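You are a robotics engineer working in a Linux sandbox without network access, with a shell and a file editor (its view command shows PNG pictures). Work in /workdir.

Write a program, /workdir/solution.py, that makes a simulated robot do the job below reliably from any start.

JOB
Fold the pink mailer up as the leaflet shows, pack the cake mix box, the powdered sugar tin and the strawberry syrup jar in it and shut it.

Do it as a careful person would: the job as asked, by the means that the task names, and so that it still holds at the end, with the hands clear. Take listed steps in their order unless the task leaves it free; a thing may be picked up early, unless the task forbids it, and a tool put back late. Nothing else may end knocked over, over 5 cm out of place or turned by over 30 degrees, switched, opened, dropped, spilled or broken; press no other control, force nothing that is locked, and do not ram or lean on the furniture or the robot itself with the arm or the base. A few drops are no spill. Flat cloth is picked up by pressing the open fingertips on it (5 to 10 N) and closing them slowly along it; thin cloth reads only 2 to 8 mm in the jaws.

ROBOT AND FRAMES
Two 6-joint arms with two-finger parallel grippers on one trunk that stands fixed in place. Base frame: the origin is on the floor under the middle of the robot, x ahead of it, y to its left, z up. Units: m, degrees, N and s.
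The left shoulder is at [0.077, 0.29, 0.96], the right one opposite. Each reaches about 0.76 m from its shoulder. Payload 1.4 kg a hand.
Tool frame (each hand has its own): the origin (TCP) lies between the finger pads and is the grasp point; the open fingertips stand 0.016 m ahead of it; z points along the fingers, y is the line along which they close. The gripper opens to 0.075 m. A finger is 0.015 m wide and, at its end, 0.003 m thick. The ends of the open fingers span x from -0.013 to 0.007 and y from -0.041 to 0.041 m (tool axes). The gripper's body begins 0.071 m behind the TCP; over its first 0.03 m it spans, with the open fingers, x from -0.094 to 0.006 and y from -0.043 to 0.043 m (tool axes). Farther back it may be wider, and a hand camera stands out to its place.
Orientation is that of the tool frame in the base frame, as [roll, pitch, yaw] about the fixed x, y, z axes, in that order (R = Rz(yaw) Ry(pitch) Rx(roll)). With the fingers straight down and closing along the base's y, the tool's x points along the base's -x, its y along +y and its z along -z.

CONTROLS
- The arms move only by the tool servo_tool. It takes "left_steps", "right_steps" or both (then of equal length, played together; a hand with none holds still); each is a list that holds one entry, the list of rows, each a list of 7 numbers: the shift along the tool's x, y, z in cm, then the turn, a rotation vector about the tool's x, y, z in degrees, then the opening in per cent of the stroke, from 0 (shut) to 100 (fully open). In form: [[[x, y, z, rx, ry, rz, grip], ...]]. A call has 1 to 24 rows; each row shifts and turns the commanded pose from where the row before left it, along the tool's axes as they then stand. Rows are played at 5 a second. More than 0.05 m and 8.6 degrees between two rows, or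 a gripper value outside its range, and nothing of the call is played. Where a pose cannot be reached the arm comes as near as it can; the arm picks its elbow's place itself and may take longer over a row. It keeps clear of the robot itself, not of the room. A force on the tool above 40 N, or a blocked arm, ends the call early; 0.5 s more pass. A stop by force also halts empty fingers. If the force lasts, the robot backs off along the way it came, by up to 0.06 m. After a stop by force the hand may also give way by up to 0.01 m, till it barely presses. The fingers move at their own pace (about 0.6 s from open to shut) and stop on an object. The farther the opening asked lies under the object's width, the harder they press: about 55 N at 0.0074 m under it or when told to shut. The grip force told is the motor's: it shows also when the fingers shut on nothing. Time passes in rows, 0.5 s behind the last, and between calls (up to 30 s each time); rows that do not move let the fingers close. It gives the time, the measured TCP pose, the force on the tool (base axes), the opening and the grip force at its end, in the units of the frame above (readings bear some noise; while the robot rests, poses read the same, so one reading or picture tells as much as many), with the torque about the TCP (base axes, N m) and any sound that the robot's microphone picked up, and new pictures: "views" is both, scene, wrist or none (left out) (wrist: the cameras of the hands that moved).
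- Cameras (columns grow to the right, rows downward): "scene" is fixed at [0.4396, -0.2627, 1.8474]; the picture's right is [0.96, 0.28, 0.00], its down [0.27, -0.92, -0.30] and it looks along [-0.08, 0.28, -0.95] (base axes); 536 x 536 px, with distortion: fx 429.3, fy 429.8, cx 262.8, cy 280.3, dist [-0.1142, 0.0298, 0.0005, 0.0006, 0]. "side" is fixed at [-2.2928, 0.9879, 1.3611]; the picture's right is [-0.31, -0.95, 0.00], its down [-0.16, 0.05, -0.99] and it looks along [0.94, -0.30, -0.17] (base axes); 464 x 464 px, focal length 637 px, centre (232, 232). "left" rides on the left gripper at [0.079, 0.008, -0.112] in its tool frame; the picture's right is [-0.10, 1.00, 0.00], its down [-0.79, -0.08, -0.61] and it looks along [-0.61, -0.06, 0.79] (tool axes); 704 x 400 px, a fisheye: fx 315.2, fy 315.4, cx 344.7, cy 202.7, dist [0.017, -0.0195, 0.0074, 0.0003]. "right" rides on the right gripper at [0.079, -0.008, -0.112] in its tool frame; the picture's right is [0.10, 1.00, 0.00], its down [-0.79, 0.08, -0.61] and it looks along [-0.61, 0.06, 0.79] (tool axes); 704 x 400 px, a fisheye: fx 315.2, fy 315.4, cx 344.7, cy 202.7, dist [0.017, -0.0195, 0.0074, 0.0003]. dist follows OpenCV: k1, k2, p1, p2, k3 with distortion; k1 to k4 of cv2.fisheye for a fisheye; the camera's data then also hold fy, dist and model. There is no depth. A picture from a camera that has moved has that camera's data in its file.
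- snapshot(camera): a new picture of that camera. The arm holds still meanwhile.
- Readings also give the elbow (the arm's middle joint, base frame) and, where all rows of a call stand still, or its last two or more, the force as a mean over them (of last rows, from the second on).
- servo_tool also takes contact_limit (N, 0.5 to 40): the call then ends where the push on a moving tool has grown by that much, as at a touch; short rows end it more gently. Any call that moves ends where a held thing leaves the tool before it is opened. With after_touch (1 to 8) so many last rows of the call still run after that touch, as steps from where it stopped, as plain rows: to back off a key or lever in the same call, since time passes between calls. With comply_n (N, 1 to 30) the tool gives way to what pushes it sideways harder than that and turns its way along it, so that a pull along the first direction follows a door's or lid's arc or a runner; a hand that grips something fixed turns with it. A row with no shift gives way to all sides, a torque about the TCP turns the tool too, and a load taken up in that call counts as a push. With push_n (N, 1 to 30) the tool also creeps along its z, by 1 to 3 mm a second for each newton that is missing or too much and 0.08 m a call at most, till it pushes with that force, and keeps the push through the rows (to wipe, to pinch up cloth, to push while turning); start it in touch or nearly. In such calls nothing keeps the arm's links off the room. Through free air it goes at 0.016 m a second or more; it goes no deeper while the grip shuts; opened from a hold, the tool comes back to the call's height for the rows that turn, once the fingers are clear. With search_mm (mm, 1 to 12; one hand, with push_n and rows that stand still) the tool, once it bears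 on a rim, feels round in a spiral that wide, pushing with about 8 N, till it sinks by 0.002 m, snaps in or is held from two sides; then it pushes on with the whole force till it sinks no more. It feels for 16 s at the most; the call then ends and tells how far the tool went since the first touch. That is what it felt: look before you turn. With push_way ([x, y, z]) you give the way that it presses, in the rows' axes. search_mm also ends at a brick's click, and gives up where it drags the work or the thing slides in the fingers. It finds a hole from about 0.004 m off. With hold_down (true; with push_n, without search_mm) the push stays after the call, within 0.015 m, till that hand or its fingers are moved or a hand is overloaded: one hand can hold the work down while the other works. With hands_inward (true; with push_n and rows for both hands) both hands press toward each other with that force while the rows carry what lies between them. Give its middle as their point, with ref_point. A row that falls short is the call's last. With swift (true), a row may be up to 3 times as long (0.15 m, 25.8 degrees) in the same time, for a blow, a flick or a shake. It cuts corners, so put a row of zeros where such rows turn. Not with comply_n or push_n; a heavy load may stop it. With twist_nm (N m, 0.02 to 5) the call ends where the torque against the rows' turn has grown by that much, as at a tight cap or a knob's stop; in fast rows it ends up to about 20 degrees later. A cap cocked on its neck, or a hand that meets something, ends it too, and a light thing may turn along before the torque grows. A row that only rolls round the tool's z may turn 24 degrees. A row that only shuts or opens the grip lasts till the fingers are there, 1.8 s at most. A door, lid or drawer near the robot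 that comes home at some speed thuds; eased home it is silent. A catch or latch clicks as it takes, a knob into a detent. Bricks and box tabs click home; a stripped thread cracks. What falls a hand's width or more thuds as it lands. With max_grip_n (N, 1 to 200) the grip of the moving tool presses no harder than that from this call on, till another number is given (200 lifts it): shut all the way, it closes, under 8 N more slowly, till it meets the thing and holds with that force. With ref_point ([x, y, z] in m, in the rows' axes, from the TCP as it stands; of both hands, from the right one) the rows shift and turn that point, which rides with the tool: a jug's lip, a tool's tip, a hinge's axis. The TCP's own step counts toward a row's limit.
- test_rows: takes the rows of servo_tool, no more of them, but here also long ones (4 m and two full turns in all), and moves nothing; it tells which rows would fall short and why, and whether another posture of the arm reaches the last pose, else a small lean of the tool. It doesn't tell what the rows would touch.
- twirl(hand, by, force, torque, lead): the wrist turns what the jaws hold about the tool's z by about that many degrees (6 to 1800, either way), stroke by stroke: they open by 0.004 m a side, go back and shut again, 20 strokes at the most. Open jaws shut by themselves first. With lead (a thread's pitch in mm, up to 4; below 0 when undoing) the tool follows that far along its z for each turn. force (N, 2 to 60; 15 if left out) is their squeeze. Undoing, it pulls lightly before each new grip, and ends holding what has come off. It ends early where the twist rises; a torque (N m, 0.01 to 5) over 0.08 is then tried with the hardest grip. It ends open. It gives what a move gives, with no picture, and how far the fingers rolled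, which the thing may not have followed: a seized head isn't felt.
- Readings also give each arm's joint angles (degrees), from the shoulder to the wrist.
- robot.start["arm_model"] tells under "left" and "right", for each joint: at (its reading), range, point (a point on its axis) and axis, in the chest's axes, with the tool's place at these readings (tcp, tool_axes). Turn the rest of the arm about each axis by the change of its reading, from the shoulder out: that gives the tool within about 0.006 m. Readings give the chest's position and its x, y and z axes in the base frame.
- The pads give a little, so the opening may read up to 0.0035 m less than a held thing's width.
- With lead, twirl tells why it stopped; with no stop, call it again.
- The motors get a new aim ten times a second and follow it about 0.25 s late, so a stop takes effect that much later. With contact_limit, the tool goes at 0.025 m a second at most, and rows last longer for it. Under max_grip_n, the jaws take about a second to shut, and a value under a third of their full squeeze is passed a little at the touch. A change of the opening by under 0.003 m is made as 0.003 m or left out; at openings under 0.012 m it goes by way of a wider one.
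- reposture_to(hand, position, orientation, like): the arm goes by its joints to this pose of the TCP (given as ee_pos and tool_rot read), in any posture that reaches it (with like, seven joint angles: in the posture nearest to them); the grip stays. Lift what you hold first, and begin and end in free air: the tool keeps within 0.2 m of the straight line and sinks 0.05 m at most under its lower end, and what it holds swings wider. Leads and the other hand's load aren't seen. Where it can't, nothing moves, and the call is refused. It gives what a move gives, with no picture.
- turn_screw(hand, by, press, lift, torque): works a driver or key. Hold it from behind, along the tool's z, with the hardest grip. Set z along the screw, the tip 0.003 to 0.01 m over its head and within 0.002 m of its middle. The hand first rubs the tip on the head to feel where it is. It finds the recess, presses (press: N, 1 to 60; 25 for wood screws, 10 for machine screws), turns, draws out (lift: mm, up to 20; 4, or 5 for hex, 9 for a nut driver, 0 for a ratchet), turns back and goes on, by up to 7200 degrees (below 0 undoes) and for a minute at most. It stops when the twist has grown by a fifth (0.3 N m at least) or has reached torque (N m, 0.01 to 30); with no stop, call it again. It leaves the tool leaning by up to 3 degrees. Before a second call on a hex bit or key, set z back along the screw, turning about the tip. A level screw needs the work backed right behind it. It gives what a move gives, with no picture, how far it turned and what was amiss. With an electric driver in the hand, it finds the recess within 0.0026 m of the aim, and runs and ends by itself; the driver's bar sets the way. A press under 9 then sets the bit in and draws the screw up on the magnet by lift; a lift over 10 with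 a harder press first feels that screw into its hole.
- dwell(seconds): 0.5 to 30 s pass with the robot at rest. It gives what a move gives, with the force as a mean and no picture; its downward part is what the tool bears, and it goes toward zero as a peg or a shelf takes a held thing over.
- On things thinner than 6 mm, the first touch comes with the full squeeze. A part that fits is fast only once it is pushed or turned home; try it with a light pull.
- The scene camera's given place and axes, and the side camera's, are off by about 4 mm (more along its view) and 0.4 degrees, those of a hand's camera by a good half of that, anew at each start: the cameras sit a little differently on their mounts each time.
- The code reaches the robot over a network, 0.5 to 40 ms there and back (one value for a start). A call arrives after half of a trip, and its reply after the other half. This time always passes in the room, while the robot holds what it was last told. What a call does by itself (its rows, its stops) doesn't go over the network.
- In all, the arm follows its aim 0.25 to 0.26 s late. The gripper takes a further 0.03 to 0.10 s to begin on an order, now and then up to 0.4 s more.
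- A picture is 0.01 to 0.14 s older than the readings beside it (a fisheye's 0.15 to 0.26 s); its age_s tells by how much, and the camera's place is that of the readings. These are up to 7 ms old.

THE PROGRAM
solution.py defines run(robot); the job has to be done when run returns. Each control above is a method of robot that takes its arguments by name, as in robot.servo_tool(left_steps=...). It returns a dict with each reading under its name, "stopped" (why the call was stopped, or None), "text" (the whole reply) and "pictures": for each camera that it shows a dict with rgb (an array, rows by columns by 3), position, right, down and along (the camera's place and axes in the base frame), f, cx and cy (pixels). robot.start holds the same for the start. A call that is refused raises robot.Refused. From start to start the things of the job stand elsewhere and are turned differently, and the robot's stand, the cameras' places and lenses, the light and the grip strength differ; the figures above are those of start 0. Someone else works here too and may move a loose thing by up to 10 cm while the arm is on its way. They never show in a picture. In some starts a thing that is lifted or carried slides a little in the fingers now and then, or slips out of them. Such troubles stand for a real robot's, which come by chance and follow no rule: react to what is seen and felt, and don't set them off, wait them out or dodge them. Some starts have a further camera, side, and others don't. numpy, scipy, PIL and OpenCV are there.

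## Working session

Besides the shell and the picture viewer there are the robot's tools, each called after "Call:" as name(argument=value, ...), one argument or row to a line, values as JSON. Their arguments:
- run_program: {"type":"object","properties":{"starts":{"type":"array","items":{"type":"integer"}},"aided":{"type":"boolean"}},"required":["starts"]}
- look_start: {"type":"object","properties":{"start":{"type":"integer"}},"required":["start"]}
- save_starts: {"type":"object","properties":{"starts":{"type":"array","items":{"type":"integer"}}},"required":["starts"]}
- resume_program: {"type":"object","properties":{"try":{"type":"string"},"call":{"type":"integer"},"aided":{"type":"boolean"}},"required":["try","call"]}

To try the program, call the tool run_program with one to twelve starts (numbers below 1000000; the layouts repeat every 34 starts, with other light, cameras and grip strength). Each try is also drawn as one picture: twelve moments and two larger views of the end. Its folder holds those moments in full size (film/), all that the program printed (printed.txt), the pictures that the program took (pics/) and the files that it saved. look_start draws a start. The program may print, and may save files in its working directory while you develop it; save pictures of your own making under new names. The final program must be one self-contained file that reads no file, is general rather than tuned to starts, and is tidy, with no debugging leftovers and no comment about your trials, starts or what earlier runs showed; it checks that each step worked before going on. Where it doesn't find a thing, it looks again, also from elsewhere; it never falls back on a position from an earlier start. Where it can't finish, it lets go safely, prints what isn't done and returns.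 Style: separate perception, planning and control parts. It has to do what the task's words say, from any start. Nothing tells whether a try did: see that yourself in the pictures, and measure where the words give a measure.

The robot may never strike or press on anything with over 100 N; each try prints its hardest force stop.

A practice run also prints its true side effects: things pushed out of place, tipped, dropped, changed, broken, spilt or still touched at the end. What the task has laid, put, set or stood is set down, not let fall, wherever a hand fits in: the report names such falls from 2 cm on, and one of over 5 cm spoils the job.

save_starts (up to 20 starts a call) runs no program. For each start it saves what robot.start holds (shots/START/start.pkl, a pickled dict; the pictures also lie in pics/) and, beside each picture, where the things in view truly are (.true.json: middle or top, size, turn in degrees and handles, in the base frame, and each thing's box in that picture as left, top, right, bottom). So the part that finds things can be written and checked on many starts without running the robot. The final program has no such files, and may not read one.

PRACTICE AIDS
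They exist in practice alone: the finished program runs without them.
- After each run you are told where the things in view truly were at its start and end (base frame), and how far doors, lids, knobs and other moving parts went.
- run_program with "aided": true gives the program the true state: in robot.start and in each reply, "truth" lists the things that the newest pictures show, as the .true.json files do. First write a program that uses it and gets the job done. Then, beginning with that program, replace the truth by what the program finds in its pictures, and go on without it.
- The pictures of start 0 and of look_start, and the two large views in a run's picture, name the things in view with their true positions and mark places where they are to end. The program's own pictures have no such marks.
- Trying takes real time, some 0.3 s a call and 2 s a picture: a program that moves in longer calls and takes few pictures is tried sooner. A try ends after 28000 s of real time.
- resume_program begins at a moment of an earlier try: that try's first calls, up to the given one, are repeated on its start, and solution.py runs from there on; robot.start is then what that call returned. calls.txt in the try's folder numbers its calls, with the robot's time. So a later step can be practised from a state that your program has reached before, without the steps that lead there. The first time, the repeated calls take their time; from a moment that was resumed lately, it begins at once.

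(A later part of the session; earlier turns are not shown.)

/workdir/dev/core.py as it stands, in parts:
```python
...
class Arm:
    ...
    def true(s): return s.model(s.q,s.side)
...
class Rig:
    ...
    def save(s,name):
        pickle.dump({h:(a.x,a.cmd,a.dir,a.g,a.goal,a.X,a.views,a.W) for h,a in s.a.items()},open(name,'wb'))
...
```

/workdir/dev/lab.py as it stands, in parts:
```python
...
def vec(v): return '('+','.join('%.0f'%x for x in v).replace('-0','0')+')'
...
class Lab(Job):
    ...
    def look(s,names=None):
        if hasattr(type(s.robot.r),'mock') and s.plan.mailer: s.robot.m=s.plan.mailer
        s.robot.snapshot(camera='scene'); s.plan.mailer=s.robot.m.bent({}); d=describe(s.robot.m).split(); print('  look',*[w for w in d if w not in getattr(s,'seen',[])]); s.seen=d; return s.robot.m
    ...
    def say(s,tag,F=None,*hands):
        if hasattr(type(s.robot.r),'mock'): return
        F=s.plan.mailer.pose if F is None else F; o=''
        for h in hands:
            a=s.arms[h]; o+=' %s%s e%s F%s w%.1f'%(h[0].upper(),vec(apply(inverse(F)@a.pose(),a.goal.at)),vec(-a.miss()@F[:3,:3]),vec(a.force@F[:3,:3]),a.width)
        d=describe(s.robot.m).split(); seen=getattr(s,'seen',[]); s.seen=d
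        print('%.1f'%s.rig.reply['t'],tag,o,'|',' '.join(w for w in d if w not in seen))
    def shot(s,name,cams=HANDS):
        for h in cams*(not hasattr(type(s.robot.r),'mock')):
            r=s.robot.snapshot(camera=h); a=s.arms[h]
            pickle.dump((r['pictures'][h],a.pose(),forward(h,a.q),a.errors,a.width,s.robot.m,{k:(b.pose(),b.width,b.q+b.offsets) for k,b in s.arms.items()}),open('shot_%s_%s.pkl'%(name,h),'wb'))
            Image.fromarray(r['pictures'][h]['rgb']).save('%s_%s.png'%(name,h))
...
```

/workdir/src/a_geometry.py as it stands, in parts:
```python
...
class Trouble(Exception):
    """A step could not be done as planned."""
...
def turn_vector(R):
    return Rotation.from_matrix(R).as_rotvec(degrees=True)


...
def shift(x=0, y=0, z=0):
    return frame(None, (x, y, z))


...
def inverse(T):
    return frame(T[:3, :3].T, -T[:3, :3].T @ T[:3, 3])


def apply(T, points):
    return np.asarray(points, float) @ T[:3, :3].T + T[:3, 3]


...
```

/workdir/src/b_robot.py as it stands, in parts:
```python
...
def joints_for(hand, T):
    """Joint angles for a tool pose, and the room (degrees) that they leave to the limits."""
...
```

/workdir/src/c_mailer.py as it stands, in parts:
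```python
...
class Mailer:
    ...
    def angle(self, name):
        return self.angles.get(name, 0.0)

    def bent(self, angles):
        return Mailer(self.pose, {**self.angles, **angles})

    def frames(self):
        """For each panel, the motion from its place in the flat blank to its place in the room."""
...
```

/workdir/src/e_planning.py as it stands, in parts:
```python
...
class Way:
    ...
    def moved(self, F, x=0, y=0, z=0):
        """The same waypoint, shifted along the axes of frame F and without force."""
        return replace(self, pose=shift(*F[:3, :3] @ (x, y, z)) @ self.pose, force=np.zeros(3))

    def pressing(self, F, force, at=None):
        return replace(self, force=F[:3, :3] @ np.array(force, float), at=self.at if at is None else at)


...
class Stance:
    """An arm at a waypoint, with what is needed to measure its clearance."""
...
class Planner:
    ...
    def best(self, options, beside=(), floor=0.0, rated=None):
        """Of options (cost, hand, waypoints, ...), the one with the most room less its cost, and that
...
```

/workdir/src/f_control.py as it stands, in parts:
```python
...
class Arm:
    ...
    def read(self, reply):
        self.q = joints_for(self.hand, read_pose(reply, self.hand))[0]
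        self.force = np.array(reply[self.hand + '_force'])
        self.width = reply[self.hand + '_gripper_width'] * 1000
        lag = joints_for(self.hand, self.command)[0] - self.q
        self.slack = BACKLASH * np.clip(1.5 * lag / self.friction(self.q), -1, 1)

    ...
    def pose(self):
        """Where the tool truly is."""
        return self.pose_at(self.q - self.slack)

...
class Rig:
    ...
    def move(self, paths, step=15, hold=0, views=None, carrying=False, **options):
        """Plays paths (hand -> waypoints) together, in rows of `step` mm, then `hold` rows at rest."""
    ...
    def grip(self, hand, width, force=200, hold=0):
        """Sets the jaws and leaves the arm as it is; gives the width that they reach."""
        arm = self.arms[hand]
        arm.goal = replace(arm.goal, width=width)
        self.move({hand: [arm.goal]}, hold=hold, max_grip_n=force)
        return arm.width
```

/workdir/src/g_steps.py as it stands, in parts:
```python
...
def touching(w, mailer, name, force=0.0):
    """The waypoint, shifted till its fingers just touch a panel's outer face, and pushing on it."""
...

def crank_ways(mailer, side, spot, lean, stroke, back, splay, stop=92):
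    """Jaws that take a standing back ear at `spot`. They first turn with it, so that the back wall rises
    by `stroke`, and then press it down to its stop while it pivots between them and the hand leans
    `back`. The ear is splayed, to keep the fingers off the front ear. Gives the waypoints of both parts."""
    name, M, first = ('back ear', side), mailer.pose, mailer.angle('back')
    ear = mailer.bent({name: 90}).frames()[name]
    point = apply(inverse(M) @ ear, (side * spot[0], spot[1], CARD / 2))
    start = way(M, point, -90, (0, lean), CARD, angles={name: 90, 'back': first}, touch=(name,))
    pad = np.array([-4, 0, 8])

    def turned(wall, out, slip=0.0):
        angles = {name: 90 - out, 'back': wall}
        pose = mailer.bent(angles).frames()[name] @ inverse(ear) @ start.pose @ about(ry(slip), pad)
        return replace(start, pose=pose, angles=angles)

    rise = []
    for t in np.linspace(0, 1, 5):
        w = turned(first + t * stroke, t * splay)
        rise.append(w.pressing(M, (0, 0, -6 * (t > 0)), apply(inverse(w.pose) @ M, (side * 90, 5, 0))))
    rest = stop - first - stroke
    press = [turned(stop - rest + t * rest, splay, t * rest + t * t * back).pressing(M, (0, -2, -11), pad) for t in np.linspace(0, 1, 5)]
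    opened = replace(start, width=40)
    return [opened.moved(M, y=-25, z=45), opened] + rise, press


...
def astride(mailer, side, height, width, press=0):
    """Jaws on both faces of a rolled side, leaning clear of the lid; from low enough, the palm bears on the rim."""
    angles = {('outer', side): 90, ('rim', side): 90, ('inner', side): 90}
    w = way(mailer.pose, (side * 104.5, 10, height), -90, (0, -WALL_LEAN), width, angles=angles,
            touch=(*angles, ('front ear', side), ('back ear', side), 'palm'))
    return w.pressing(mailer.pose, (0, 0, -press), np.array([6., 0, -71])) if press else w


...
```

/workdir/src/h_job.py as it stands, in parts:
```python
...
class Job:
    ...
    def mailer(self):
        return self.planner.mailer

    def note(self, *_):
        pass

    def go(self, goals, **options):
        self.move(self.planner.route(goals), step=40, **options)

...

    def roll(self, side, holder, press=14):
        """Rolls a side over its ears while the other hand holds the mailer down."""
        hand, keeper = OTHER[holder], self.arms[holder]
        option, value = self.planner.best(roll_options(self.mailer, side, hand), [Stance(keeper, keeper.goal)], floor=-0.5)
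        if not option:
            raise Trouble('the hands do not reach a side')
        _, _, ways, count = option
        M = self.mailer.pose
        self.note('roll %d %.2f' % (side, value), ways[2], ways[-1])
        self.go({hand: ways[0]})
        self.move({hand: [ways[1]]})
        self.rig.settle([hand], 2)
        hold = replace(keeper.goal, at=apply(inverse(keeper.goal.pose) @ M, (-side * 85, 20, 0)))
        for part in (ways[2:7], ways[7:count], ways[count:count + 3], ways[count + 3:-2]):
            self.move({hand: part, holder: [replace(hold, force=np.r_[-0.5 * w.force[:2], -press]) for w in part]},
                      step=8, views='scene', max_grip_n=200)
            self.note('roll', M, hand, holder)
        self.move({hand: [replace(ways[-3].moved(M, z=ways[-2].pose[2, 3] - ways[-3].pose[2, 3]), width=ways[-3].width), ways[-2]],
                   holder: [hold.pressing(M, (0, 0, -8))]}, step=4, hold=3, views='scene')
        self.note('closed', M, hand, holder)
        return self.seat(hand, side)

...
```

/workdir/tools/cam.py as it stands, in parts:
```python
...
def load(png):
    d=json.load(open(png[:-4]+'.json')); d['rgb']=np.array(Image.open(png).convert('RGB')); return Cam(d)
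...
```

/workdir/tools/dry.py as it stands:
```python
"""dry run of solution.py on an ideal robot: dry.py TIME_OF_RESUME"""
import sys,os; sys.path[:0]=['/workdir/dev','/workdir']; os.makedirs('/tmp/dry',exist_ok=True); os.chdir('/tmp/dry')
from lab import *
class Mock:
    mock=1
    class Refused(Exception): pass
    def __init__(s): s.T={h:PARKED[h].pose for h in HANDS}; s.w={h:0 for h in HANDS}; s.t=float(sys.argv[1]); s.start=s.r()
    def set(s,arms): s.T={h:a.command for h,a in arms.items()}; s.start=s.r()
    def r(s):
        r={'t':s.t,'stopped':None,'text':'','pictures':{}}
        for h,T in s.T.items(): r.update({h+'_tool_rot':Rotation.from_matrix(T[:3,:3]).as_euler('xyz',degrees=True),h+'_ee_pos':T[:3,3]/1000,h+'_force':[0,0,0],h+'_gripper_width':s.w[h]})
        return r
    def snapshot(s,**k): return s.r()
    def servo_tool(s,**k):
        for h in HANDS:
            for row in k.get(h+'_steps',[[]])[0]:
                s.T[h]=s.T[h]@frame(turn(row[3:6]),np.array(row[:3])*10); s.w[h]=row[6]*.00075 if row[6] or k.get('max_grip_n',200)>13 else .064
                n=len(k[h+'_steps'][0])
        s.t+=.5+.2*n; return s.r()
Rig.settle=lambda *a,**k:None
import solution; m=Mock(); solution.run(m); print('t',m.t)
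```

```bash
cd /workdir; python3 - <<'E'
p='src/g_steps.py'; s=open(p).read()
a=s.index("def crank_ways(")
s=s[:a]+'''def back_ear_options(mailer, side, hand, last):
    """Shut fingers that bend a standing back ear inward, from behind its outer face."""
    name, M = ('back ear', side), mailer.pose
    options = []
    for lean, tilt in product((0, 12, 24), (34, 26)):
        ways = []
        for a in np.linspace(mailer.angle(name) - 8, last, 6):
            point = apply(inverse(M) @ mailer.bent({name: a}).frames()[name], (side * 148, 110, 0))
            w = way(M, point, -90, (side * lean, -tilt), angles={name: a}, touch=(name,))
            ways.append(touching(w, mailer, name, 2.0 * (a > mailer.angle(name))))
        options.append((0.004 * lean + 0.01 * (34 - tilt), hand, [ways[0].moved(M, x=side * 12, y=-30, z=50), ways[0].moved(M, x=side * 12)] + ways))
    return options


'''+s[a:]
open(p,'w').write(s)
p='src/h_job.py'; s=open(p).read()
a=s.index("    def roll(self")
s=s[:a]+'''    def back_ear(self, side, holder, last):
        """Bends a back ear that stands out too far inward again."""
        hand, keeper, name = OTHER[holder], self.arms[holder], ('back ear', side)
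        option, value = self.planner.best(back_ear_options(self.mailer, side, hand, last), [Stance(keeper, keeper.goal)], floor=-0.3)
        if not option:
            raise Trouble('the hand does not reach a back ear')
        ways, M = option[2], self.mailer.pose
        self.note('back ear %.2f' % value, ways[2], ways[-1])
        self.go({hand: ways[0]})
        self.move({hand: ways[1:]}, step=12, hold=2, views='scene')
        self.note('bent', M, hand)
        self.move({hand: [w.moved(M) for w in ways[:2:-1]] + [ways[3].moved(M, y=-30, z=50)]}, step=20)

'''+s[a:]
open(p,'w').write(s)
E
cat > solution.py <<'E'
import sys; sys.path.insert(0,'/workdir/dev')
from lab import *
@guarded
def run(robot):
    j=Lab(robot,'046')
    for last in (105,115,125,135):
        j.back_ear(-1,'right',last); j.look()
        if j.mailer.angle(('back ear',-1))>83: break
    print(j.roll(-1,'right')); j.look()
    j.move({'left':[astride(j.mailer,-1,25,20),astride(j.mailer,-1,100,30)]}); j.look(); j.shot('a')
E
python3 tools/dry.py 365.6 | head -5
```

```text
resume 365.6 /st_365.6.pkl
  look M(403,109,-87.0) fr=88 l.frea=87 ba=87 r.frea=90 r.ou=90 l.baea=68 r.ri=91 r.baea=90 l.in=20 r.in=89
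back ear 0.22 [-135   37   47] cam-82 lean[-24 -34] || [-98  26  47] cam-82 lean[-24 -34]
  look
back ear 0.22 [-135   37   47] cam-82 lean[-24 -34] || [-92  28  47] cam-82 lean[-24 -34]
```

Call:
resume_program(
  try="046_start16",
  call=203,
  aided=true,
)

```text
start 16: the program ran to its end; ended at 399 s after 19 calls; force stops 1, the hardest at 42 N; side effects: kit box right side is still touched; kit box right inner is still touched; kit box left inner is still touched; kit box left roll is still touched; picture: runs/049_start16/film.png
truly, at the start (base frame, m): pink mailer middle [0.349, 0.125, 0.741], turned -63.0 degrees; cake mix box middle [0.541, -0.138, 0.766], turned 56.0 degrees; pink mailer inside top [0.353, 0.127, 0.743], turned -63.0 degrees; powdered sugar tin middle [0.604, -0.204, 0.766], turned 41.0 degrees; strawberry syrup jar middle [0.688, -0.231, 0.773], turned 53.0 degrees; pink mailer front wall middle [0.258, 0.078, 0.741], turned to 0.0 degrees (shut 90.0, open 0.0); pink mailer left outer wall middle [0.283, 0.254, 0.741], turned to 0.0 degrees (shut 90.0, open 0.0); pink mailer left front ear middle [0.197, 0.199, 0.741], turned to -0.0 degrees (shut 90.0, open 0.0); pink mailer back wall middle [0.441, 0.172, 0.741], turned to -0.0 degrees (shut 90.0, open 0.0); pink mailer right front ear middle [0.321, -0.042, 0.741], turned to -0.0 degrees (shut 90.0, open 0.0); pink mailer right outer wall middle [0.416, -0.004, 0.741], turned to 0.0 degrees (shut 90.0, open 0.0); pink mailer left wall top middle [0.265, 0.289, 0.741], turned to 0.0 degrees (shut 90.0, open 0.0); pink mailer left back ear middle [0.378, 0.292, 0.741], turned to 0.0 degrees (shut 90.0, open 0.0); pink mailer right wall top middle [0.434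, -0.039, 0.741], turned to 0.0 degrees (shut 90.0, open 0.0); pink mailer right back ear middle [0.502, 0.052, 0.741], turned to 0.0 degrees (shut 90.0, open 0.0); pink mailer left inner wall middle [0.247, 0.324, 0.741], turned to 0.0 degrees (shut 90.0, open 0.0)
truly, at the end (base frame, m): pink mailer middle [0.404, 0.106, 0.741], turned -88.0 degrees; cake mix box middle [0.554, -0.152, 0.766], turned 55.0 degrees; pink mailer inside top [0.408, 0.106, 0.743], turned -88.0 degrees; powdered sugar tin middle [0.616, -0.219, 0.766], turned 40.0 degrees; strawberry syrup jar middle [0.7, -0.246, 0.773], turned 52.0 degrees; pink mailer right inner wall middle [0.407, 0.004, 0.778], turned to 89.0 degrees (shut 90.0, open 0.0); pink mailer right outer wall middle [0.407, -0.002, 0.778], turned to 90.0 degrees (shut 90.0, open 0.0); pink mailer left outer wall middle [0.4, 0.214, 0.778], turned to 89.9 degrees (shut 90.0, open 0.0); pink mailer left inner wall middle [0.401, 0.207, 0.781], turned to 109.4 degrees (shut 90.0, open 0.0); pink mailer right wall top middle [0.407, 0.001, 0.814], turned to 91.5 degrees (shut 90.0, open 0.0); pink mailer left front ear middle [0.363, 0.21, 0.778], turned to 89.6 degrees (shut 90.0, open 0.0); pink mailer right front ear middle [0.369, 0.0, 0.778], turned to 89.6 degrees (shut 90.0, open 0.0); pink mailer right back ear middle [0.445, 0.002, 0.778], turned to 89.6 degrees (shut 90.0, open 0.0); pink mailer left back ear middle [0.439, 0.212, 0.778], turned to 89.6 degrees (shut 90.0, open 0.0); pink mailer left wall top middle [0.4, 0.211, 0.816], turned to 69.3 degrees (shut 90.0, open 0.0); pink mailer front wall middle [0.336, 0.104, 0.778], turned to 88.0 degrees (shut 90.0, open 0.0)
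truly, parts that move: pink mailer front wall turns from 90 (shut) to 0 (open) degrees: 0 at the start, 0 to 88.1 on the way, 88 at the end; pink mailer left outer wall turns from 90 (shut) to 0 (open) degrees: 0 at the start, 0 to 90.4 on the way, 89.9 at the end; pink mailer left front ear turns from 90 (shut) to 0 (open) degrees: -0 at the start, -0 to 90.1 on the way, 89.6 at the end; pink mailer back wall turns from 90 (shut) to 0 (open) degrees: -0 at the start, -0 to 87 on the way, 87 at the end; pink mailer right front ear turns from 90 (shut) to 0 (open) degrees: -0 at the start, -0 to 89.7 on the way, 89.6 at the end; pink mailer right outer wall turns from 90 (shut) to 0 (open) degrees: 0 at the start, 0 to 90 on the way, 90 at the end; pink mailer left wall top turns from 90 (shut) to 0 (open) degrees: 0 at the start, -0.1 to 72.4 on the way, 69.3 at the end; pink mailer left back ear turns from 90 (shut) to 0 (open) degrees: 0 at the start, 0 to 104.4 on the way, 89.6 at the end
```

```bash
/workdir/tools/log
```

```text
resume 365.6 /st_365.6.pkl
  look M(403,109,-87.0) fr=88 l.frea=87 ba=87 r.frea=90 r.ou=90 l.baea=68 r.ri=91 r.baea=90 l.in=20 r.in=89
back ear 0.22 [-135   37   47] cam-82 lean[-24 -34] || [-98  26  47] cam-82 lean[-24 -34]
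370.9 bent  L(-93,27,48) e(5,1,1) F(-1,1,0) w0.0 | M(404,108,-87.6) l.baea=104
  look M(404,108,-87.9) l.baea=86
roll -1 0.81 [-247    0    6] cam-82 lean[-35 -25] || [-104  -46   77] cam-90 lean[  0 -34]
383.6 roll  L(-144,2,114) e(4,2,5) F(-2,1,1) w30.4 R(87,13,-3) e(2,-7,-3) F(-1,1,10) w8.4 | M(403,107,-87.6) l.ou=52 l.ri=11 l.in=44
387.2 roll  L(-66,-1,78) e(10,-1,-2) F(-1,-1,2) w52.0 R(87,13,-3) e(2,-7,-3) F(-2,3,10) w8.4 | l.ou=86 l.frea=89 l.ri=13 l.baea=89 l.in=90
388.8 roll  L(-79,-4,43) e(4,-9,-5) F(0,0,3) w31.6 R(86,12,-3) e(1,-8,-3) F(-1,1,10) w8.4 | l.ou=90 l.frea=90 l.ri=11 l.baea=90 l.in=140
390.1 roll  L(-74,3,23) e(6,-7,2) F(0,-1,7) w32.0 R(86,11,-3) e(1,-9,-3) F(-2,2,10) w8.4 | M(403,107,-87.8) l.ri=20 l.in=137
!! 392.7 stopped in row 8 (left hand): the held thing left the tool; the commanded pose is now the measured one []
   forces at stop (-1,0,-1) (0,0,0)
393.9 closed  L(-99,9,18) e(5,-1,0) F(0,-2,1) w13.2 R(87,14,-2) e(2,-6,-2) F(2,-3,7) w8.4 | M(403,106,-88.2) l.ri=54 r.ri=92 l.in=122
396.3 pressed  L(-105,-47,82) e(-1,-1,5) F(-2,-4,26) w13.6 | l.ri=69 l.in=108
397.8 squeezed  L(-106,-47,82) e(-1,-1,5) F(-5,-4,26) w8.8 | M(404,106,-88.2) l.ri=72
!! 398.6 stopped in row 2 (left hand): the force on the tool passed its limit at 42 N (the readings are from after the stop); the commanded pose is now the measured one []
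   forces at stop (-2,1,7) (-2,-1,3)
[arm.goal]}, hold=hold, max_grip_n=force)
    ~~~~~~~~~^^^^^^^^^^^^^^^^^^^^^^^^^^^^^^^^^^^^^^^^^^^^^^^^^
  File "/workdir/src/f_control.py", line 129, in move
    self._take(self.robot.servo_tool(**rows, **options), paths)
    ~~~~~~~~~~^^^^^^^^^^^^^^^^^^^^^^^^^^^^^^^^^^^^^^^^^^^^^^^^^
  File "/workdir/dev/lab.py", line 42, in _take
    try: Rig._take(s,reply,hands)
         ~~~~~~~~~^^^^^^^^^^^^^^^
  File "/workdir/src/f_control.py", line 158, in _take
    raise Stopped(reply['stopped'] or 'a pose could not be reached')
lab.Stopped: stopped in row 2 (left hand): the force on the tool passed its limit at 42 N (the readings are from after the stop); the commanded pose is now the measured one
```

```bash
cd /workdir; tail -9 runs/049_start16/calls.txt | tr '\n' ';'; ls runs/049_start16/pics | tail -4; python3 - <<'E'
import sys; sys.path.insert(0,'/workdir/dev')
from lab import *
for f in ('049_start16/st_396.3','049_start16/st_397.8','046_start16/st_351.3','046_start16/st_352.9'):
    arms,m,n,_=pickle.load(open('/workdir/runs/%s.pkl'%f,'rb')); h='left' if '049' in f else 'right'; a=arms[h]
    T=inverse(m.pose)@a.pose(); print(f,np.degrees(a.q),np.degrees(joints_for(h,a.command)[0]-a.q),'tip',apply(T,tip()),'corner',apply(T,[6,0,-71]),'rot',turn_vector((inverse(m.pose)@a.goal.pose)[:3,:3].T@T[:3,:3]))
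    print(np.degrees(a.errors[:6]),a.errors[6:])
E
```

```text
214 383.6 s servo_tool;215 387.2 s servo_tool;216 388.8 s servo_tool;217 390.1 s servo_tool;218 392.7 s servo_tool;219 393.9 s servo_tool;220 396.3 s servo_tool;221 397.8 s servo_tool;222 398.6 s servo_tool;268_scene.json
268_scene.png
269_scene.json
269_scene.png
049_start16/st_396.3 [-18.2  22.1  48.9 -13.5  10.6 -16.8] [-0.4  5.7  2.1  3.2  0.5 -1.3] tip [-102.     9.2   14.5] corner [-101.7  -46.6   81.9] rot [-0.1  0.3  0.6]
[0.7 0.2 0.2 0.1 0.2 1. ] [ 1.  -7.5 -0.1  1.7  2.7 -5.2  0.1  0.2  0.1]
049_start16/st_397.8 [-18.2  22.2  48.9 -13.4  11.  -16.9] [-0.3  5.6  2.2  3.2  0.1 -1.2] tip [-103.1    9.    14.3] corner [-102.1  -46.8   81.6] rot [-0.5  0.3  0.5]
[0.7 0.2 0.2 0.1 0.2 1. ] [ 1.  -7.5 -0.1  1.7  2.7 -5.2  0.1  0.2  0.1]
046_start16/st_351.3 [ 44.6  43.4   8.6   5.8 -14.4  24.1] [ 0.3  7.   2.7  3.8 -0.7  0.5] tip [100.6   0.3  10.6] corner [ 99.2 -55.1  78.2] rot [-0.2  0.6  0.1]
[ 0.5  0.5 -0.3  2.7 -2.1  2.7] [ 9.3  2.  -5.1  0.5  1.   3.7 -0.1 -0.  -0. ]
046_start16/st_352.9 [ 44.6  43.8   8.6   5.3 -14.4  23.4] [ 0.3  6.6  2.7  4.4 -0.6  1.2] tip [100.9   1.3   8.5] corner [ 99.6 -54.4  75.9] rot [-0.3  0.4 -0.5]
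[ 0.5  0.5 -0.3  2.7 -2.1  2.7] [ 9.3  2.  -5.1  0.5  1.   3.7 -0.1 -0.  -0. ]
```

```bash
cd /workdir; cat > solution.py <<'E'
import sys; sys.path.insert(0,'/workdir/dev')
from lab import *
@guarded
def run(robot):
    j=Lab(robot,'049'); h='left'; side=-1; arm=j.arms[h]; m=j.mailer; M=m.pose
    off=apply(inverse(M)@arm.pose(),tip())[0]-side*104.5; m.pose=M=M@shift(off); print(off)
    j.move({h:[astride(m,side,18,15)]},hold=1); j.rig.grip(h,9.4,hold=1); j.look(); j.say('9.4 g%.0f'%j.rig.reply[h+'_grip_force'],M,h)
    for z,f in((15,3),(13,8),(13,12),(13,16),(13,20),(13,24)):
        j.move({h:[astride(m,side,z,9.4,f)]},step=4,hold=1,views='scene'); j.say('press %d'%f,M,h)
        if j.rig.clicks>=2: break
    j.shot('a',[h])
    j.move({h:[astride(m,side,15,9.4)]}); j.move({h:[astride(m,side,16,20),astride(m,side,100,30)]}); j.look(); j.shot('b')
E
```

```text
(no output)
```

Call:
resume_program(
  try="049_start16",
  call=219,
  aided=true,
)

```text
start 16: the program ran to its end; ended at 410 s after 16 calls; force stops 0; side effects: kit box right side is still touched; kit box right inner is still touched; picture: runs/050_start16/film.png
truly, at the start (base frame, m): pink mailer middle [0.349, 0.125, 0.741], turned -63.0 degrees; cake mix box middle [0.541, -0.138, 0.766], turned 56.0 degrees; pink mailer inside top [0.353, 0.127, 0.743], turned -63.0 degrees; powdered sugar tin middle [0.604, -0.204, 0.766], turned 41.0 degrees; strawberry syrup jar middle [0.688, -0.231, 0.773], turned 53.0 degrees; pink mailer front wall middle [0.258, 0.078, 0.741], turned to 0.0 degrees (shut 90.0, open 0.0); pink mailer left outer wall middle [0.283, 0.254, 0.741], turned to 0.0 degrees (shut 90.0, open 0.0); pink mailer left front ear middle [0.197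, 0.199, 0.741], turned to -0.0 degrees (shut 90.0, open 0.0); pink mailer back wall middle [0.441, 0.172, 0.741], turned to -0.0 degrees (shut 90.0, open 0.0); pink mailer right front ear middle [0.321, -0.042, 0.741], turned to -0.0 degrees (shut 90.0, open 0.0); pink mailer right outer wall middle [0.416, -0.004, 0.741], turned to 0.0 degrees (shut 90.0, open 0.0); pink mailer left wall top middle [0.265, 0.289, 0.741], turned to 0.0 degrees (shut 90.0, open 0.0); pink mailer left back ear middle [0.378, 0.292, 0.741], turned to 0.0 degrees (shut 90.0, open 0.0); pink mailer right wall top middle [0.434, -0.039, 0.741], turned to 0.0 degrees (shut 90.0, open 0.0); pink mailer right back ear middle [0.502, 0.052, 0.741], turned to 0.0 degrees (shut 90.0, open 0.0); pink mailer left inner wall middle [0.247, 0.324, 0.741], turned to 0.0 degrees (shut 90.0, open 0.0)
truly, at the end (base frame, m): pink mailer middle [0.404, 0.105, 0.742], turned -88.0 degrees; cake mix box middle [0.554, -0.152, 0.766], turned 55.0 degrees; pink mailer inside top [0.408, 0.105, 0.743], turned -88.0 degrees; powdered sugar tin middle [0.616, -0.219, 0.766], turned 40.0 degrees; strawberry syrup jar middle [0.7, -0.246, 0.773], turned 52.0 degrees; pink mailer right inner wall middle [0.407, 0.003, 0.778], turned to 88.9 degrees (shut 90.0, open 0.0); pink mailer right outer wall middle [0.408, -0.004, 0.778], turned to 90.2 degrees (shut 90.0, open 0.0); pink mailer right wall top middle [0.407, 0.0, 0.814], turned to 91.5 degrees (shut 90.0, open 0.0); pink mailer right front ear middle [0.369, -0.002, 0.778], turned to 89.8 degrees (shut 90.0, open 0.0); pink mailer right back ear middle [0.446, 0.001, 0.779], turned to 89.8 degrees (shut 90.0, open 0.0); pink mailer left inner wall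 middle [0.399, 0.223, 0.814], turned to 76.4 degrees (shut 90.0, open 0.0); pink mailer left wall top middle [0.398, 0.258, 0.802], turned to 38.9 degrees (shut 90.0, open 0.0); pink mailer left lid wing middle [0.474, 0.232, 0.88], turned to 0.1 degrees (shut 90.0, open 0.0); pink mailer left back ear middle [0.438, 0.213, 0.779], turned to 86.3 degrees (shut 90.0, open 0.0); pink mailer left front ear middle [0.362, 0.209, 0.778], turned to 87.3 degrees (shut 90.0, open 0.0); pink mailer left outer wall middle [0.399, 0.236, 0.77], turned to 51.5 degrees (shut 90.0, open 0.0)
truly, parts that move: pink mailer front wall turns from 90 (shut) to 0 (open) degrees: 0 at the start, 0 to 88.2 on the way, 86.9 at the end; pink mailer left outer wall turns from 90 (shut) to 0 (open) degrees: 0 at the start, 0 to 90.4 on the way, 51.5 at the end; pink mailer left front ear turns from 90 (shut) to 0 (open) degrees: -0 at the start, -0 to 90.1 on the way, 87.3 at the end; pink mailer back wall turns from 90 (shut) to 0 (open) degrees: -0 at the start, -0 to 87 on the way, 86.4 at the end; pink mailer right front ear turns from 90 (shut) to 0 (open) degrees: -0 at the start, -0 to 89.9 on the way, 89.8 at the end; pink mailer right outer wall turns from 90 (shut) to 0 (open) degrees: 0 at the start, 0 to 90.3 on the way, 90.2 at the end; pink mailer left wall top turns from 90 (shut) to 0 (open) degrees: 0 at the start, -0.1 to 71.3 on the way, 38.9 at the end; pink mailer left back ear turns from 90 (shut) to 0 (open) degrees: 0 at the start, 0 to 104.4 on the way, 86.3 at the end
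```

```bash
/workdir/tools/log
```

```text
resume 393.9 /st_393.9.pkl
  look M(403,106,-88.2) fr=88 l.ou=90 l.frea=90 ba=87 r.frea=90 r.ou=90 l.ri=54 l.baea=90 r.ri=92 r.baea=90 l.in=122 r.in=89
3.041140940275028
  look M(403,105,-88.2) l.ri=57
396.4 9.4 g18  L(-105,9,18) e(0,-1,0) F(0,-2,1) w8.8 | 
398.0 press 3  L(-103,-47,84) e(2,-1,2) F(0,-2,7) w12.8 | M(404,105,-88.2) l.in=119
399.8 press 8  L(-103,-46,84) e(1,0,4) F(1,-3,12) w10.0 | l.ri=61 l.in=117
401.4 press 12  L(-102,-46,83) e(3,0,3) F(0,-3,17) w12.8 | l.ri=68 l.in=109
403.1 press 16  L(-103,-46,82) e(1,0,2) F(-1,-3,21) w8.8 | M(404,105,-88.1) l.ri=71
404.2 press 20  L(-103,-47,82) e(1,-1,2) F(-1,-2,22) w8.8 | 
405.4 press 24  L(-104,-47,81) e(0,-1,1) F(-2,-3,24) w8.8 | M(404,104,-88.1) l.in=110
  look M(404,105,-87.9) fr=87 l.ou=52 l.frea=87 ba=86 l.ri=39 l.baea=86 l.in=76
```

```bash
cd /workdir/runs/050*; python3 - <<'E'
from PIL import Image
a=Image.open('a_left.png'); a=a.crop((150,0,560,400)).resize((820,800),Image.LANCZOS).point(lambda v:int(255*(v/255)**.6)); a.save('/workdir/v/m.png')
E
```

```text
(no output)
```

View /workdir/v/m.png

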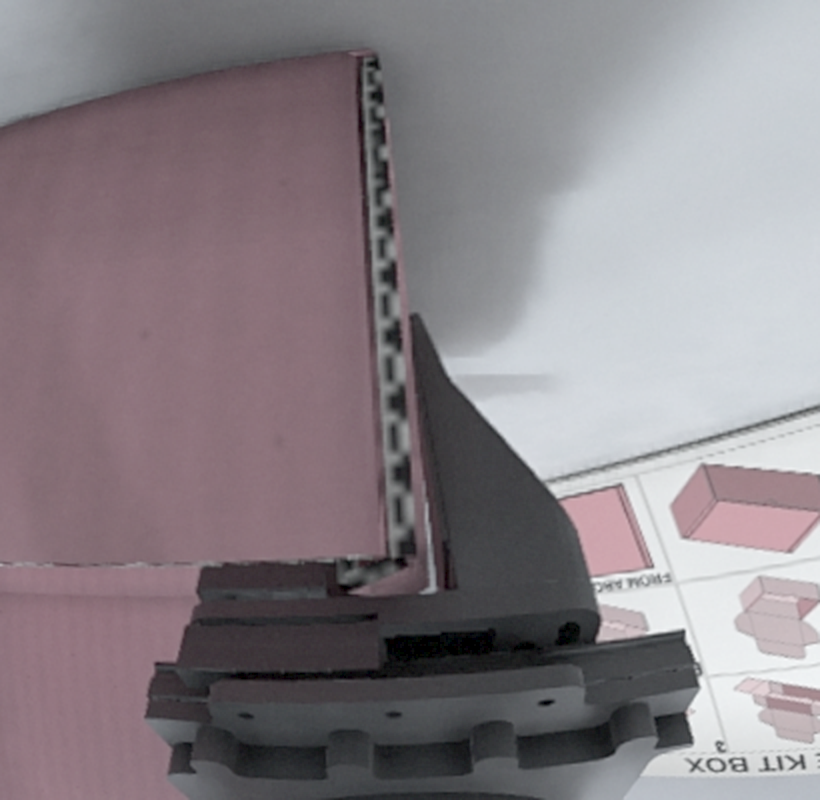

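```bash
cd /workdir; cat > solution.py <<'E'
import sys; sys.path.insert(0,'/workdir/dev')
from lab import *
@guarded
def run(robot):
    j=Lab(robot,'049'); h='left'; side=-1; arm=j.arms[h]; m=j.mailer; M=m.pose
    off=apply(inverse(M)@arm.pose(),tip())[0]-side*104.5; m.pose=M=M@shift(off)
    def st(tag):
        j.robot.snapshot(camera='scene'); t=j.robot.m; P=apply(inverse(t.pose)@t.frames()['inner',side],(side*262.1,30,1.5))
        print(tag,'tab x%.1f z%.1f'%(P[0]*side,P[2]),'ri%.1f'%t.angle(('rim',side)),'w%.1f g%.0f'%(arm.width,j.rig.reply[h+'_grip_force']),vec(arm.force@M[:3,:3]),apply(inverse(M)@arm.pose(),[6,0,-71]))
        return j.rig.clicks>=2
    j.move({h:[astride(m,side,18,14)]},hold=1); st('0')
    for f in (18,24):
        j.move({h:[astride(m,side,14,14,f)]},step=4,hold=1); st('press')
        for n in (6,10,14,20):
            j.rig.grip(h,0,n,hold=2)
            if st('grip%d'%n): return
        j.rig.grip(h,14,200,hold=2)
        if st('open'): return
E
```

```text
(no output)
```

Call:
resume_program(
  try="049_start16",
  call=219,
  aided=true,
)

```text
start 16: the program ran to its end; ended at 403 s after 15 calls; force stops 0; side effects: kit box right side is still touched; kit box right inner is still touched; kit box left side is still touched; kit box left roll is still touched; picture: runs/051_start16/film.png
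truly, at the start (base frame, m): pink mailer middle [0.349, 0.125, 0.741], turned -63.0 degrees; cake mix box middle [0.541, -0.138, 0.766], turned 56.0 degrees; pink mailer inside top [0.353, 0.127, 0.743], turned -63.0 degrees; powdered sugar tin middle [0.604, -0.204, 0.766], turned 41.0 degrees; strawberry syrup jar middle [0.688, -0.231, 0.773], turned 53.0 degrees; pink mailer front wall middle [0.258, 0.078, 0.741], turned to 0.0 degrees (shut 90.0, open 0.0); pink mailer left outer wall middle [0.283, 0.254, 0.741], turned to 0.0 degrees (shut 90.0, open 0.0); pink mailer left front ear middle [0.197, 0.199, 0.741], turned to -0.0 degrees (shut 90.0, open 0.0); pink mailer back wall middle [0.441, 0.172, 0.741], turned to -0.0 degrees (shut 90.0, open 0.0); pink mailer right front ear middle [0.321, -0.042, 0.741], turned to -0.0 degrees (shut 90.0, open 0.0); pink mailer right outer wall middle [0.416, -0.004, 0.741], turned to 0.0 degrees (shut 90.0, open 0.0); pink mailer left wall top middle [0.265, 0.289, 0.741], turned to 0.0 degrees (shut 90.0, open 0.0); pink mailer left back ear middle [0.378, 0.292, 0.741], turned to 0.0 degrees (shut 90.0, open 0.0); pink mailer right wall top middle [0.434, -0.039, 0.741], turned to 0.0 degrees (shut 90.0, open 0.0); pink mailer right back ear middle [0.502, 0.052, 0.741], turned to 0.0 degrees (shut 90.0, open 0.0); pink mailer left inner wall middle [0.247, 0.324, 0.741], turned to 0.0 degrees (shut 90.0, open 0.0)
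truly, at the end (base frame, m): pink mailer middle [0.403, 0.106, 0.741], turned -88.0 degrees; cake mix box middle [0.554, -0.152, 0.766], turned 55.0 degrees; powdered sugar tin middle [0.616, -0.219, 0.766], turned 40.0 degrees; strawberry syrup jar middle [0.7, -0.246, 0.773], turned 52.0 degrees; pink mailer right inner wall middle [0.407, 0.004, 0.778], turned to 89.0 degrees (shut 90.0, open 0.0); pink mailer right outer wall middle [0.407, -0.002, 0.778], turned to 90.0 degrees (shut 90.0, open 0.0); pink mailer left outer wall middle [0.4, 0.214, 0.778], turned to 89.7 degrees (shut 90.0, open 0.0); pink mailer left inner wall middle [0.4, 0.207, 0.78], turned to 98.3 degrees (shut 90.0, open 0.0); pink mailer right wall top middle [0.407, 0.001, 0.814], turned to 91.5 degrees (shut 90.0, open 0.0); pink mailer left front ear middle [0.363, 0.21, 0.778], turned to 89.6 degrees (shut 90.0, open 0.0); pink mailer right front ear middle [0.369, 0.0, 0.778], turned to 89.6 degrees (shut 90.0, open 0.0); pink mailer right back ear middle [0.444, 0.002, 0.778], turned to 89.6 degrees (shut 90.0, open 0.0); pink mailer left back ear middle [0.438, 0.212, 0.778], turned to 89.6 degrees (shut 90.0, open 0.0); pink mailer left wall top middle [0.4, 0.211, 0.815], turned to 81.1 degrees (shut 90.0, open 0.0); pink mailer front wall middle [0.336, 0.104, 0.778], turned to 88.4 degrees (shut 90.0, open 0.0); pink mailer right lid wing middle [0.478, -0.016, 0.88], turned to 0.1 degrees (shut 90.0, open 0.0)
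truly, parts that move: pink mailer front wall turns from 90 (shut) to 0 (open) degrees: 0 at the start, 0 to 88.4 on the way, 88.4 at the end; pink mailer left outer wall turns from 90 (shut) to 0 (open) degrees: 0 at the start, 0 to 90.3 on the way, 89.7 at the end; pink mailer left front ear turns from 90 (shut) to 0 (open) degrees: -0 at the start, -0 to 90 on the way, 89.6 at the end; pink mailer back wall turns from 90 (shut) to 0 (open) degrees: -0 at the start, -0 to -0 on the way, -0 at the end; pink mailer right front ear turns from 90 (shut) to 0 (open) degrees: -0 at the start, -0 to 89.6 on the way, 89.6 at the end; pink mailer right outer wall turns from 90 (shut) to 0 (open) degrees: 0 at the start, 0 to 90 on the way, 90 at the end; pink mailer left wall top turns from 90 (shut) to 0 (open) degrees: 0 at the start, 0 to 81.1 on the way, 81.1 at the end; pink mailer left back ear turns from 90 (shut) to 0 (open) degrees: 0 at the start, 0 to 90 on the way, 89.6 at the end
```

```bash
/workdir/tools/log
```

```text
resume 393.9 /st_393.9.pkl
  look M(403,106,-88.2) fr=88 l.ou=90 l.frea=90 ba=87 r.frea=90 r.ou=90 l.ri=54 l.baea=90 r.ri=92 r.baea=90 l.in=122 r.in=89
0 tab x97.0 z4.6 ri53.8 w13.6 g0 (-2,-2,0) [-104.2  -46.8   85.2]
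press tab x97.4 z3.8 ri62.2 w13.2 g0 (1,-2,20) [-104.   -47.1   83.2]
grip6 tab x101.9 z1.9 ri78.1 w9.2 g6 (0,-2,20) [-105.2  -47.1   81.5]
grip10 tab x102.0 z1.8 ri78.4 w8.8 g35 (-1,-2,20) [-105.2  -47.2   81.5]
grip14 tab x102.0 z1.8 ri78.4 w8.8 g34 (-1,-1,20) [-105.2  -47.2   81.5]
grip20 tab x102.0 z1.8 ri78.4 w8.8 g34 (-2,-2,21) [-105.2  -47.2   81.5]
    403.1 heard: click, click
open tab x100.8 z1.6 ri81.1 w13.6 g0 (1,-2,20) [-103.4  -47.2   81.2]
```

```bash
cd /workdir; tail -3 runs/051_start16/calls.txt | tr '\n' ';'; cat > solution.py <<'E'
import sys; sys.path.insert(0,'/workdir/dev')
from lab import *
@guarded
def run(robot):
    j=Lab(robot,'051'); h='left'; side=-1; arm=j.arms[h]; m=j.mailer; M=m.pose
    off=apply(inverse(M)@arm.pose(),tip())[0]-side*104.5; m.pose=M=M@shift(off)
    def st(tag):
        j.robot.snapshot(camera='scene'); t=j.robot.m; P=apply(inverse(t.pose)@t.frames()['inner',side],(side*262.1,30,1.5))
        print(tag,'tab x%.1f z%.1f'%(P[0]*side,P[2]),'ri%.1f'%t.angle(('rim',side)),'w%.1f g%.0f'%(arm.width,j.rig.reply[h+'_grip_force']),vec(arm.force@M[:3,:3]),apply(inverse(M)@arm.pose(),[6,0,-71]))
    j.rig.grip(h,24,200,hold=2); st('w24')
    j.move({h:[astride(m,side,20,24)]}); st('up')
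    for dx in (0,6):
        j.move({h:[astride(m,side,16,30).moved(M,x=dx),astride(m,side,13,30).moved(M,x=dx).pressing(M,(0,0,-20),np.array([6,0,-71.]))]},step=4,hold=1); st('press dx%d'%dx)
        j.move({h:[astride(m,side,20,30).moved(M,x=dx)]}); st('up')
    j.move({h:[astride(m,side,100,30)]}); st('out'); j.shot('a')
E
```

```text
232 401.9 s snapshot;233 403.1 s servo_tool;234 403.1 s snapshot;
```

Call:
resume_program(
  try="051_start16",
  call=234,
  aided=true,
)

```text
start 16: the program ran to its end; ended at 417 s after 17 calls; force stops 0; side effects: kit box right side is still touched; kit box right inner is still touched; picture: runs/052_start16/film.png
truly, at the start (base frame, m): pink mailer middle [0.349, 0.125, 0.741], turned -63.0 degrees; cake mix box middle [0.541, -0.138, 0.766], turned 56.0 degrees; pink mailer inside top [0.353, 0.127, 0.743], turned -63.0 degrees; powdered sugar tin middle [0.604, -0.204, 0.766], turned 41.0 degrees; strawberry syrup jar middle [0.688, -0.231, 0.773], turned 53.0 degrees; pink mailer front wall middle [0.258, 0.078, 0.741], turned to 0.0 degrees (shut 90.0, open 0.0); pink mailer left outer wall middle [0.283, 0.254, 0.741], turned to 0.0 degrees (shut 90.0, open 0.0); pink mailer left front ear middle [0.197, 0.199, 0.741], turned to -0.0 degrees (shut 90.0, open 0.0); pink mailer back wall middle [0.441, 0.172, 0.741], turned to -0.0 degrees (shut 90.0, open 0.0); pink mailer right front ear middle [0.321, -0.042, 0.741], turned to -0.0 degrees (shut 90.0, open 0.0); pink mailer right outer wall middle [0.416, -0.004, 0.741], turned to 0.0 degrees (shut 90.0, open 0.0); pink mailer left wall top middle [0.265, 0.289, 0.741], turned to 0.0 degrees (shut 90.0, open 0.0); pink mailer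 left back ear middle [0.378, 0.292, 0.741], turned to 0.0 degrees (shut 90.0, open 0.0); pink mailer right wall top middle [0.434, -0.039, 0.741], turned to 0.0 degrees (shut 90.0, open 0.0); pink mailer right back ear middle [0.502, 0.052, 0.741], turned to 0.0 degrees (shut 90.0, open 0.0); pink mailer left inner wall middle [0.247, 0.324, 0.741], turned to 0.0 degrees (shut 90.0, open 0.0)
truly, at the end (base frame, m): pink mailer middle [0.403, 0.106, 0.741], turned -88.0 degrees; cake mix box middle [0.554, -0.152, 0.766], turned 55.0 degrees; pink mailer inside top [0.407, 0.107, 0.743], turned -88.0 degrees; powdered sugar tin middle [0.616, -0.219, 0.766], turned 40.0 degrees; strawberry syrup jar middle [0.7, -0.246, 0.773], turned 52.0 degrees; pink mailer right inner wall middle [0.407, 0.005, 0.778], turned to 89.0 degrees (shut 90.0, open 0.0); pink mailer right outer wall middle [0.407, -0.002, 0.778], turned to 90.0 degrees (shut 90.0, open 0.0); pink mailer right wall top middle [0.407, 0.002, 0.814], turned to 91.5 degrees (shut 90.0, open 0.0); pink mailer right front ear middle [0.37, 0.0, 0.777], turned to 89.7 degrees (shut 90.0, open 0.0); pink mailer left wall top middle [0.4, 0.212, 0.815], turned to 89.1 degrees (shut 90.0, open 0.0); pink mailer left lid wing middle [0.468, 0.233, 0.88], turned to 0.1 degrees (shut 90.0, open 0.0); pink mailer left inner wall middle [0.4, 0.208, 0.779], turned to 90.4 degrees (shut 90.0, open 0.0); pink mailer left outer wall middle [0.4, 0.215, 0.778], turned to 89.6 degrees (shut 90.0, open 0.0); pink mailer left front ear middle [0.363, 0.21, 0.777], turned to 89.6 degrees (shut 90.0, open 0.0); pink mailer right lid wing middle [0.477, -0.016, 0.88], turned to 0.1 degrees (shut 90.0, open 0.0); pink mailer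 lid middle [0.473, 0.109, 0.879], turned to -0.1 degrees (shut 90.0, open 0.0)
truly, parts that move: pink mailer front wall turns from 90 (shut) to 0 (open) degrees: 0 at the start, 0 to 88.9 on the way, 88.9 at the end; pink mailer left outer wall turns from 90 (shut) to 0 (open) degrees: 0 at the start, 0 to 90.3 on the way, 89.6 at the end; pink mailer left front ear turns from 90 (shut) to 0 (open) degrees: -0 at the start, -0 to 90 on the way, 89.6 at the end; pink mailer back wall turns from 90 (shut) to 0 (open) degrees: -0 at the start, -0 to 88.9 on the way, 88.9 at the end; pink mailer right front ear turns from 90 (shut) to 0 (open) degrees: -0 at the start, -0 to 89.7 on the way, 89.7 at the end; pink mailer right outer wall turns from 90 (shut) to 0 (open) degrees: 0 at the start, 0 to 90 on the way, 90 at the end; pink mailer left wall top turns from 90 (shut) to 0 (open) degrees: 0 at the start, 0 to 90 on the way, 89.1 at the end; pink mailer left back ear turns from 90 (shut) to 0 (open) degrees: 0 at the start, 0 to 90 on the way, 89.6 at the end
```

```bash
/workdir/tools/log
```

```text
resume 403.1 /st_403.1.pkl
  look M(403,106,-88.2) fr=88 l.ou=90 l.frea=90 ba=87 r.frea=90 r.ou=90 l.ri=81 l.baea=90 r.ri=92 r.baea=90 l.in=98 r.in=89
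w24 tab x100.8 z1.6 ri81.3 w23.2 g0 (1,-1,17) [-101.4  -46.8   81.2]
up tab x100.7 z1.6 ri81.3 w23.6 g0 (0,1,-1) [-100.9  -48.2   87.4]
press dx0 tab x101.9 z0.5 ri90.0 w29.6 g0 (1,-2,25) [-102.4  -48.    79.9]
up tab x100.8 z0.7 ri89.1 w29.6 g0 (0,0,-1) [-99.3 -46.   87.1]
press dx6 tab x101.9 z0.5 ri90.0 w29.6 g0 (1,-1,19) [-99.  -46.4  80.3]
up tab x100.8 z0.7 ri89.1 w29.6 g0 (-1,0,0) [-98.7 -46.2  89.9]
out tab x100.8 z0.7 ri89.1 w29.6 g0 (1,-1,0) [-103.6  -40.3  169.8]
```

```bash
cd /workdir
tail -2 runs/052_start16/calls.txt; python3 - <<'E'
import json,glob
T=json.load(open('/workdir/shots/16/pics/000_scene.true.json'))
T=T if isinstance(T,list) else T.get('things',T)
print([t['name'] for t in T if 'mailer' not in t['name']])
for t in T:
    if 'mailer' not in t['name']: print(t)
E
sed -n 1,12p tools/topall.py | cut -c1-200
```

```text
250 416.9 s snapshot
251 417.1 s snapshot
['cake mix box', 'powdered sugar tin', 'strawberry syrup jar']
{'name': 'cake mix box', 'centre': [0.541, -0.138, 0.766], 'size': [0.105, 0.054, 0.028], 'yaw': 56.0, 'tilt': 0, 'foot_top_z': [0.752, 0.78], 'box': [278, 218, 319, 253]}
{'name': 'powdered sugar tin', 'centre': [0.604, -0.204, 0.766], 'size': [0.055, 0.055, 0.028], 'yaw': 41.0, 'tilt': 0, 'foot_top_z': [0.752, 0.78], 'box': [280, 201, 301, 223]}
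{'name': 'strawberry syrup jar', 'centre': [0.688, -0.231, 0.773], 'size': [0.045, 0.045, 0.043], 'yaw': 53.0, 'tilt': 0, 'foot_top_z': [0.752, 0.795], 'box': [258, 183, 275, 205]}
import sys; sys.path[:0]=['tools','dev']
from cam import *
from flat import *
ims=[]
P=[float(v) for v in sys.argv[1].split(',')]; M=T_(rz(np.radians(P[2])),[P[0],P[1],0])
S=[int(a) for a in sys.argv[2:]] or range(34)
K=220
for s in S:
    c=load(glob.glob(f'shots/{s}/pics/*scene.png')[0])
    X,Y=np.meshgrid(np.linspace(1.0,0,K),np.linspace(.7,-.5,int(K*1.2)),indexing='ij')
    u=c.proj(np.stack([X,Y,X*0+.74],-1)).astype(np.float32)
    im=cv2.remap(c.rgb,u[...,0],u[...,1],cv2.INTER_LINEAR)
```

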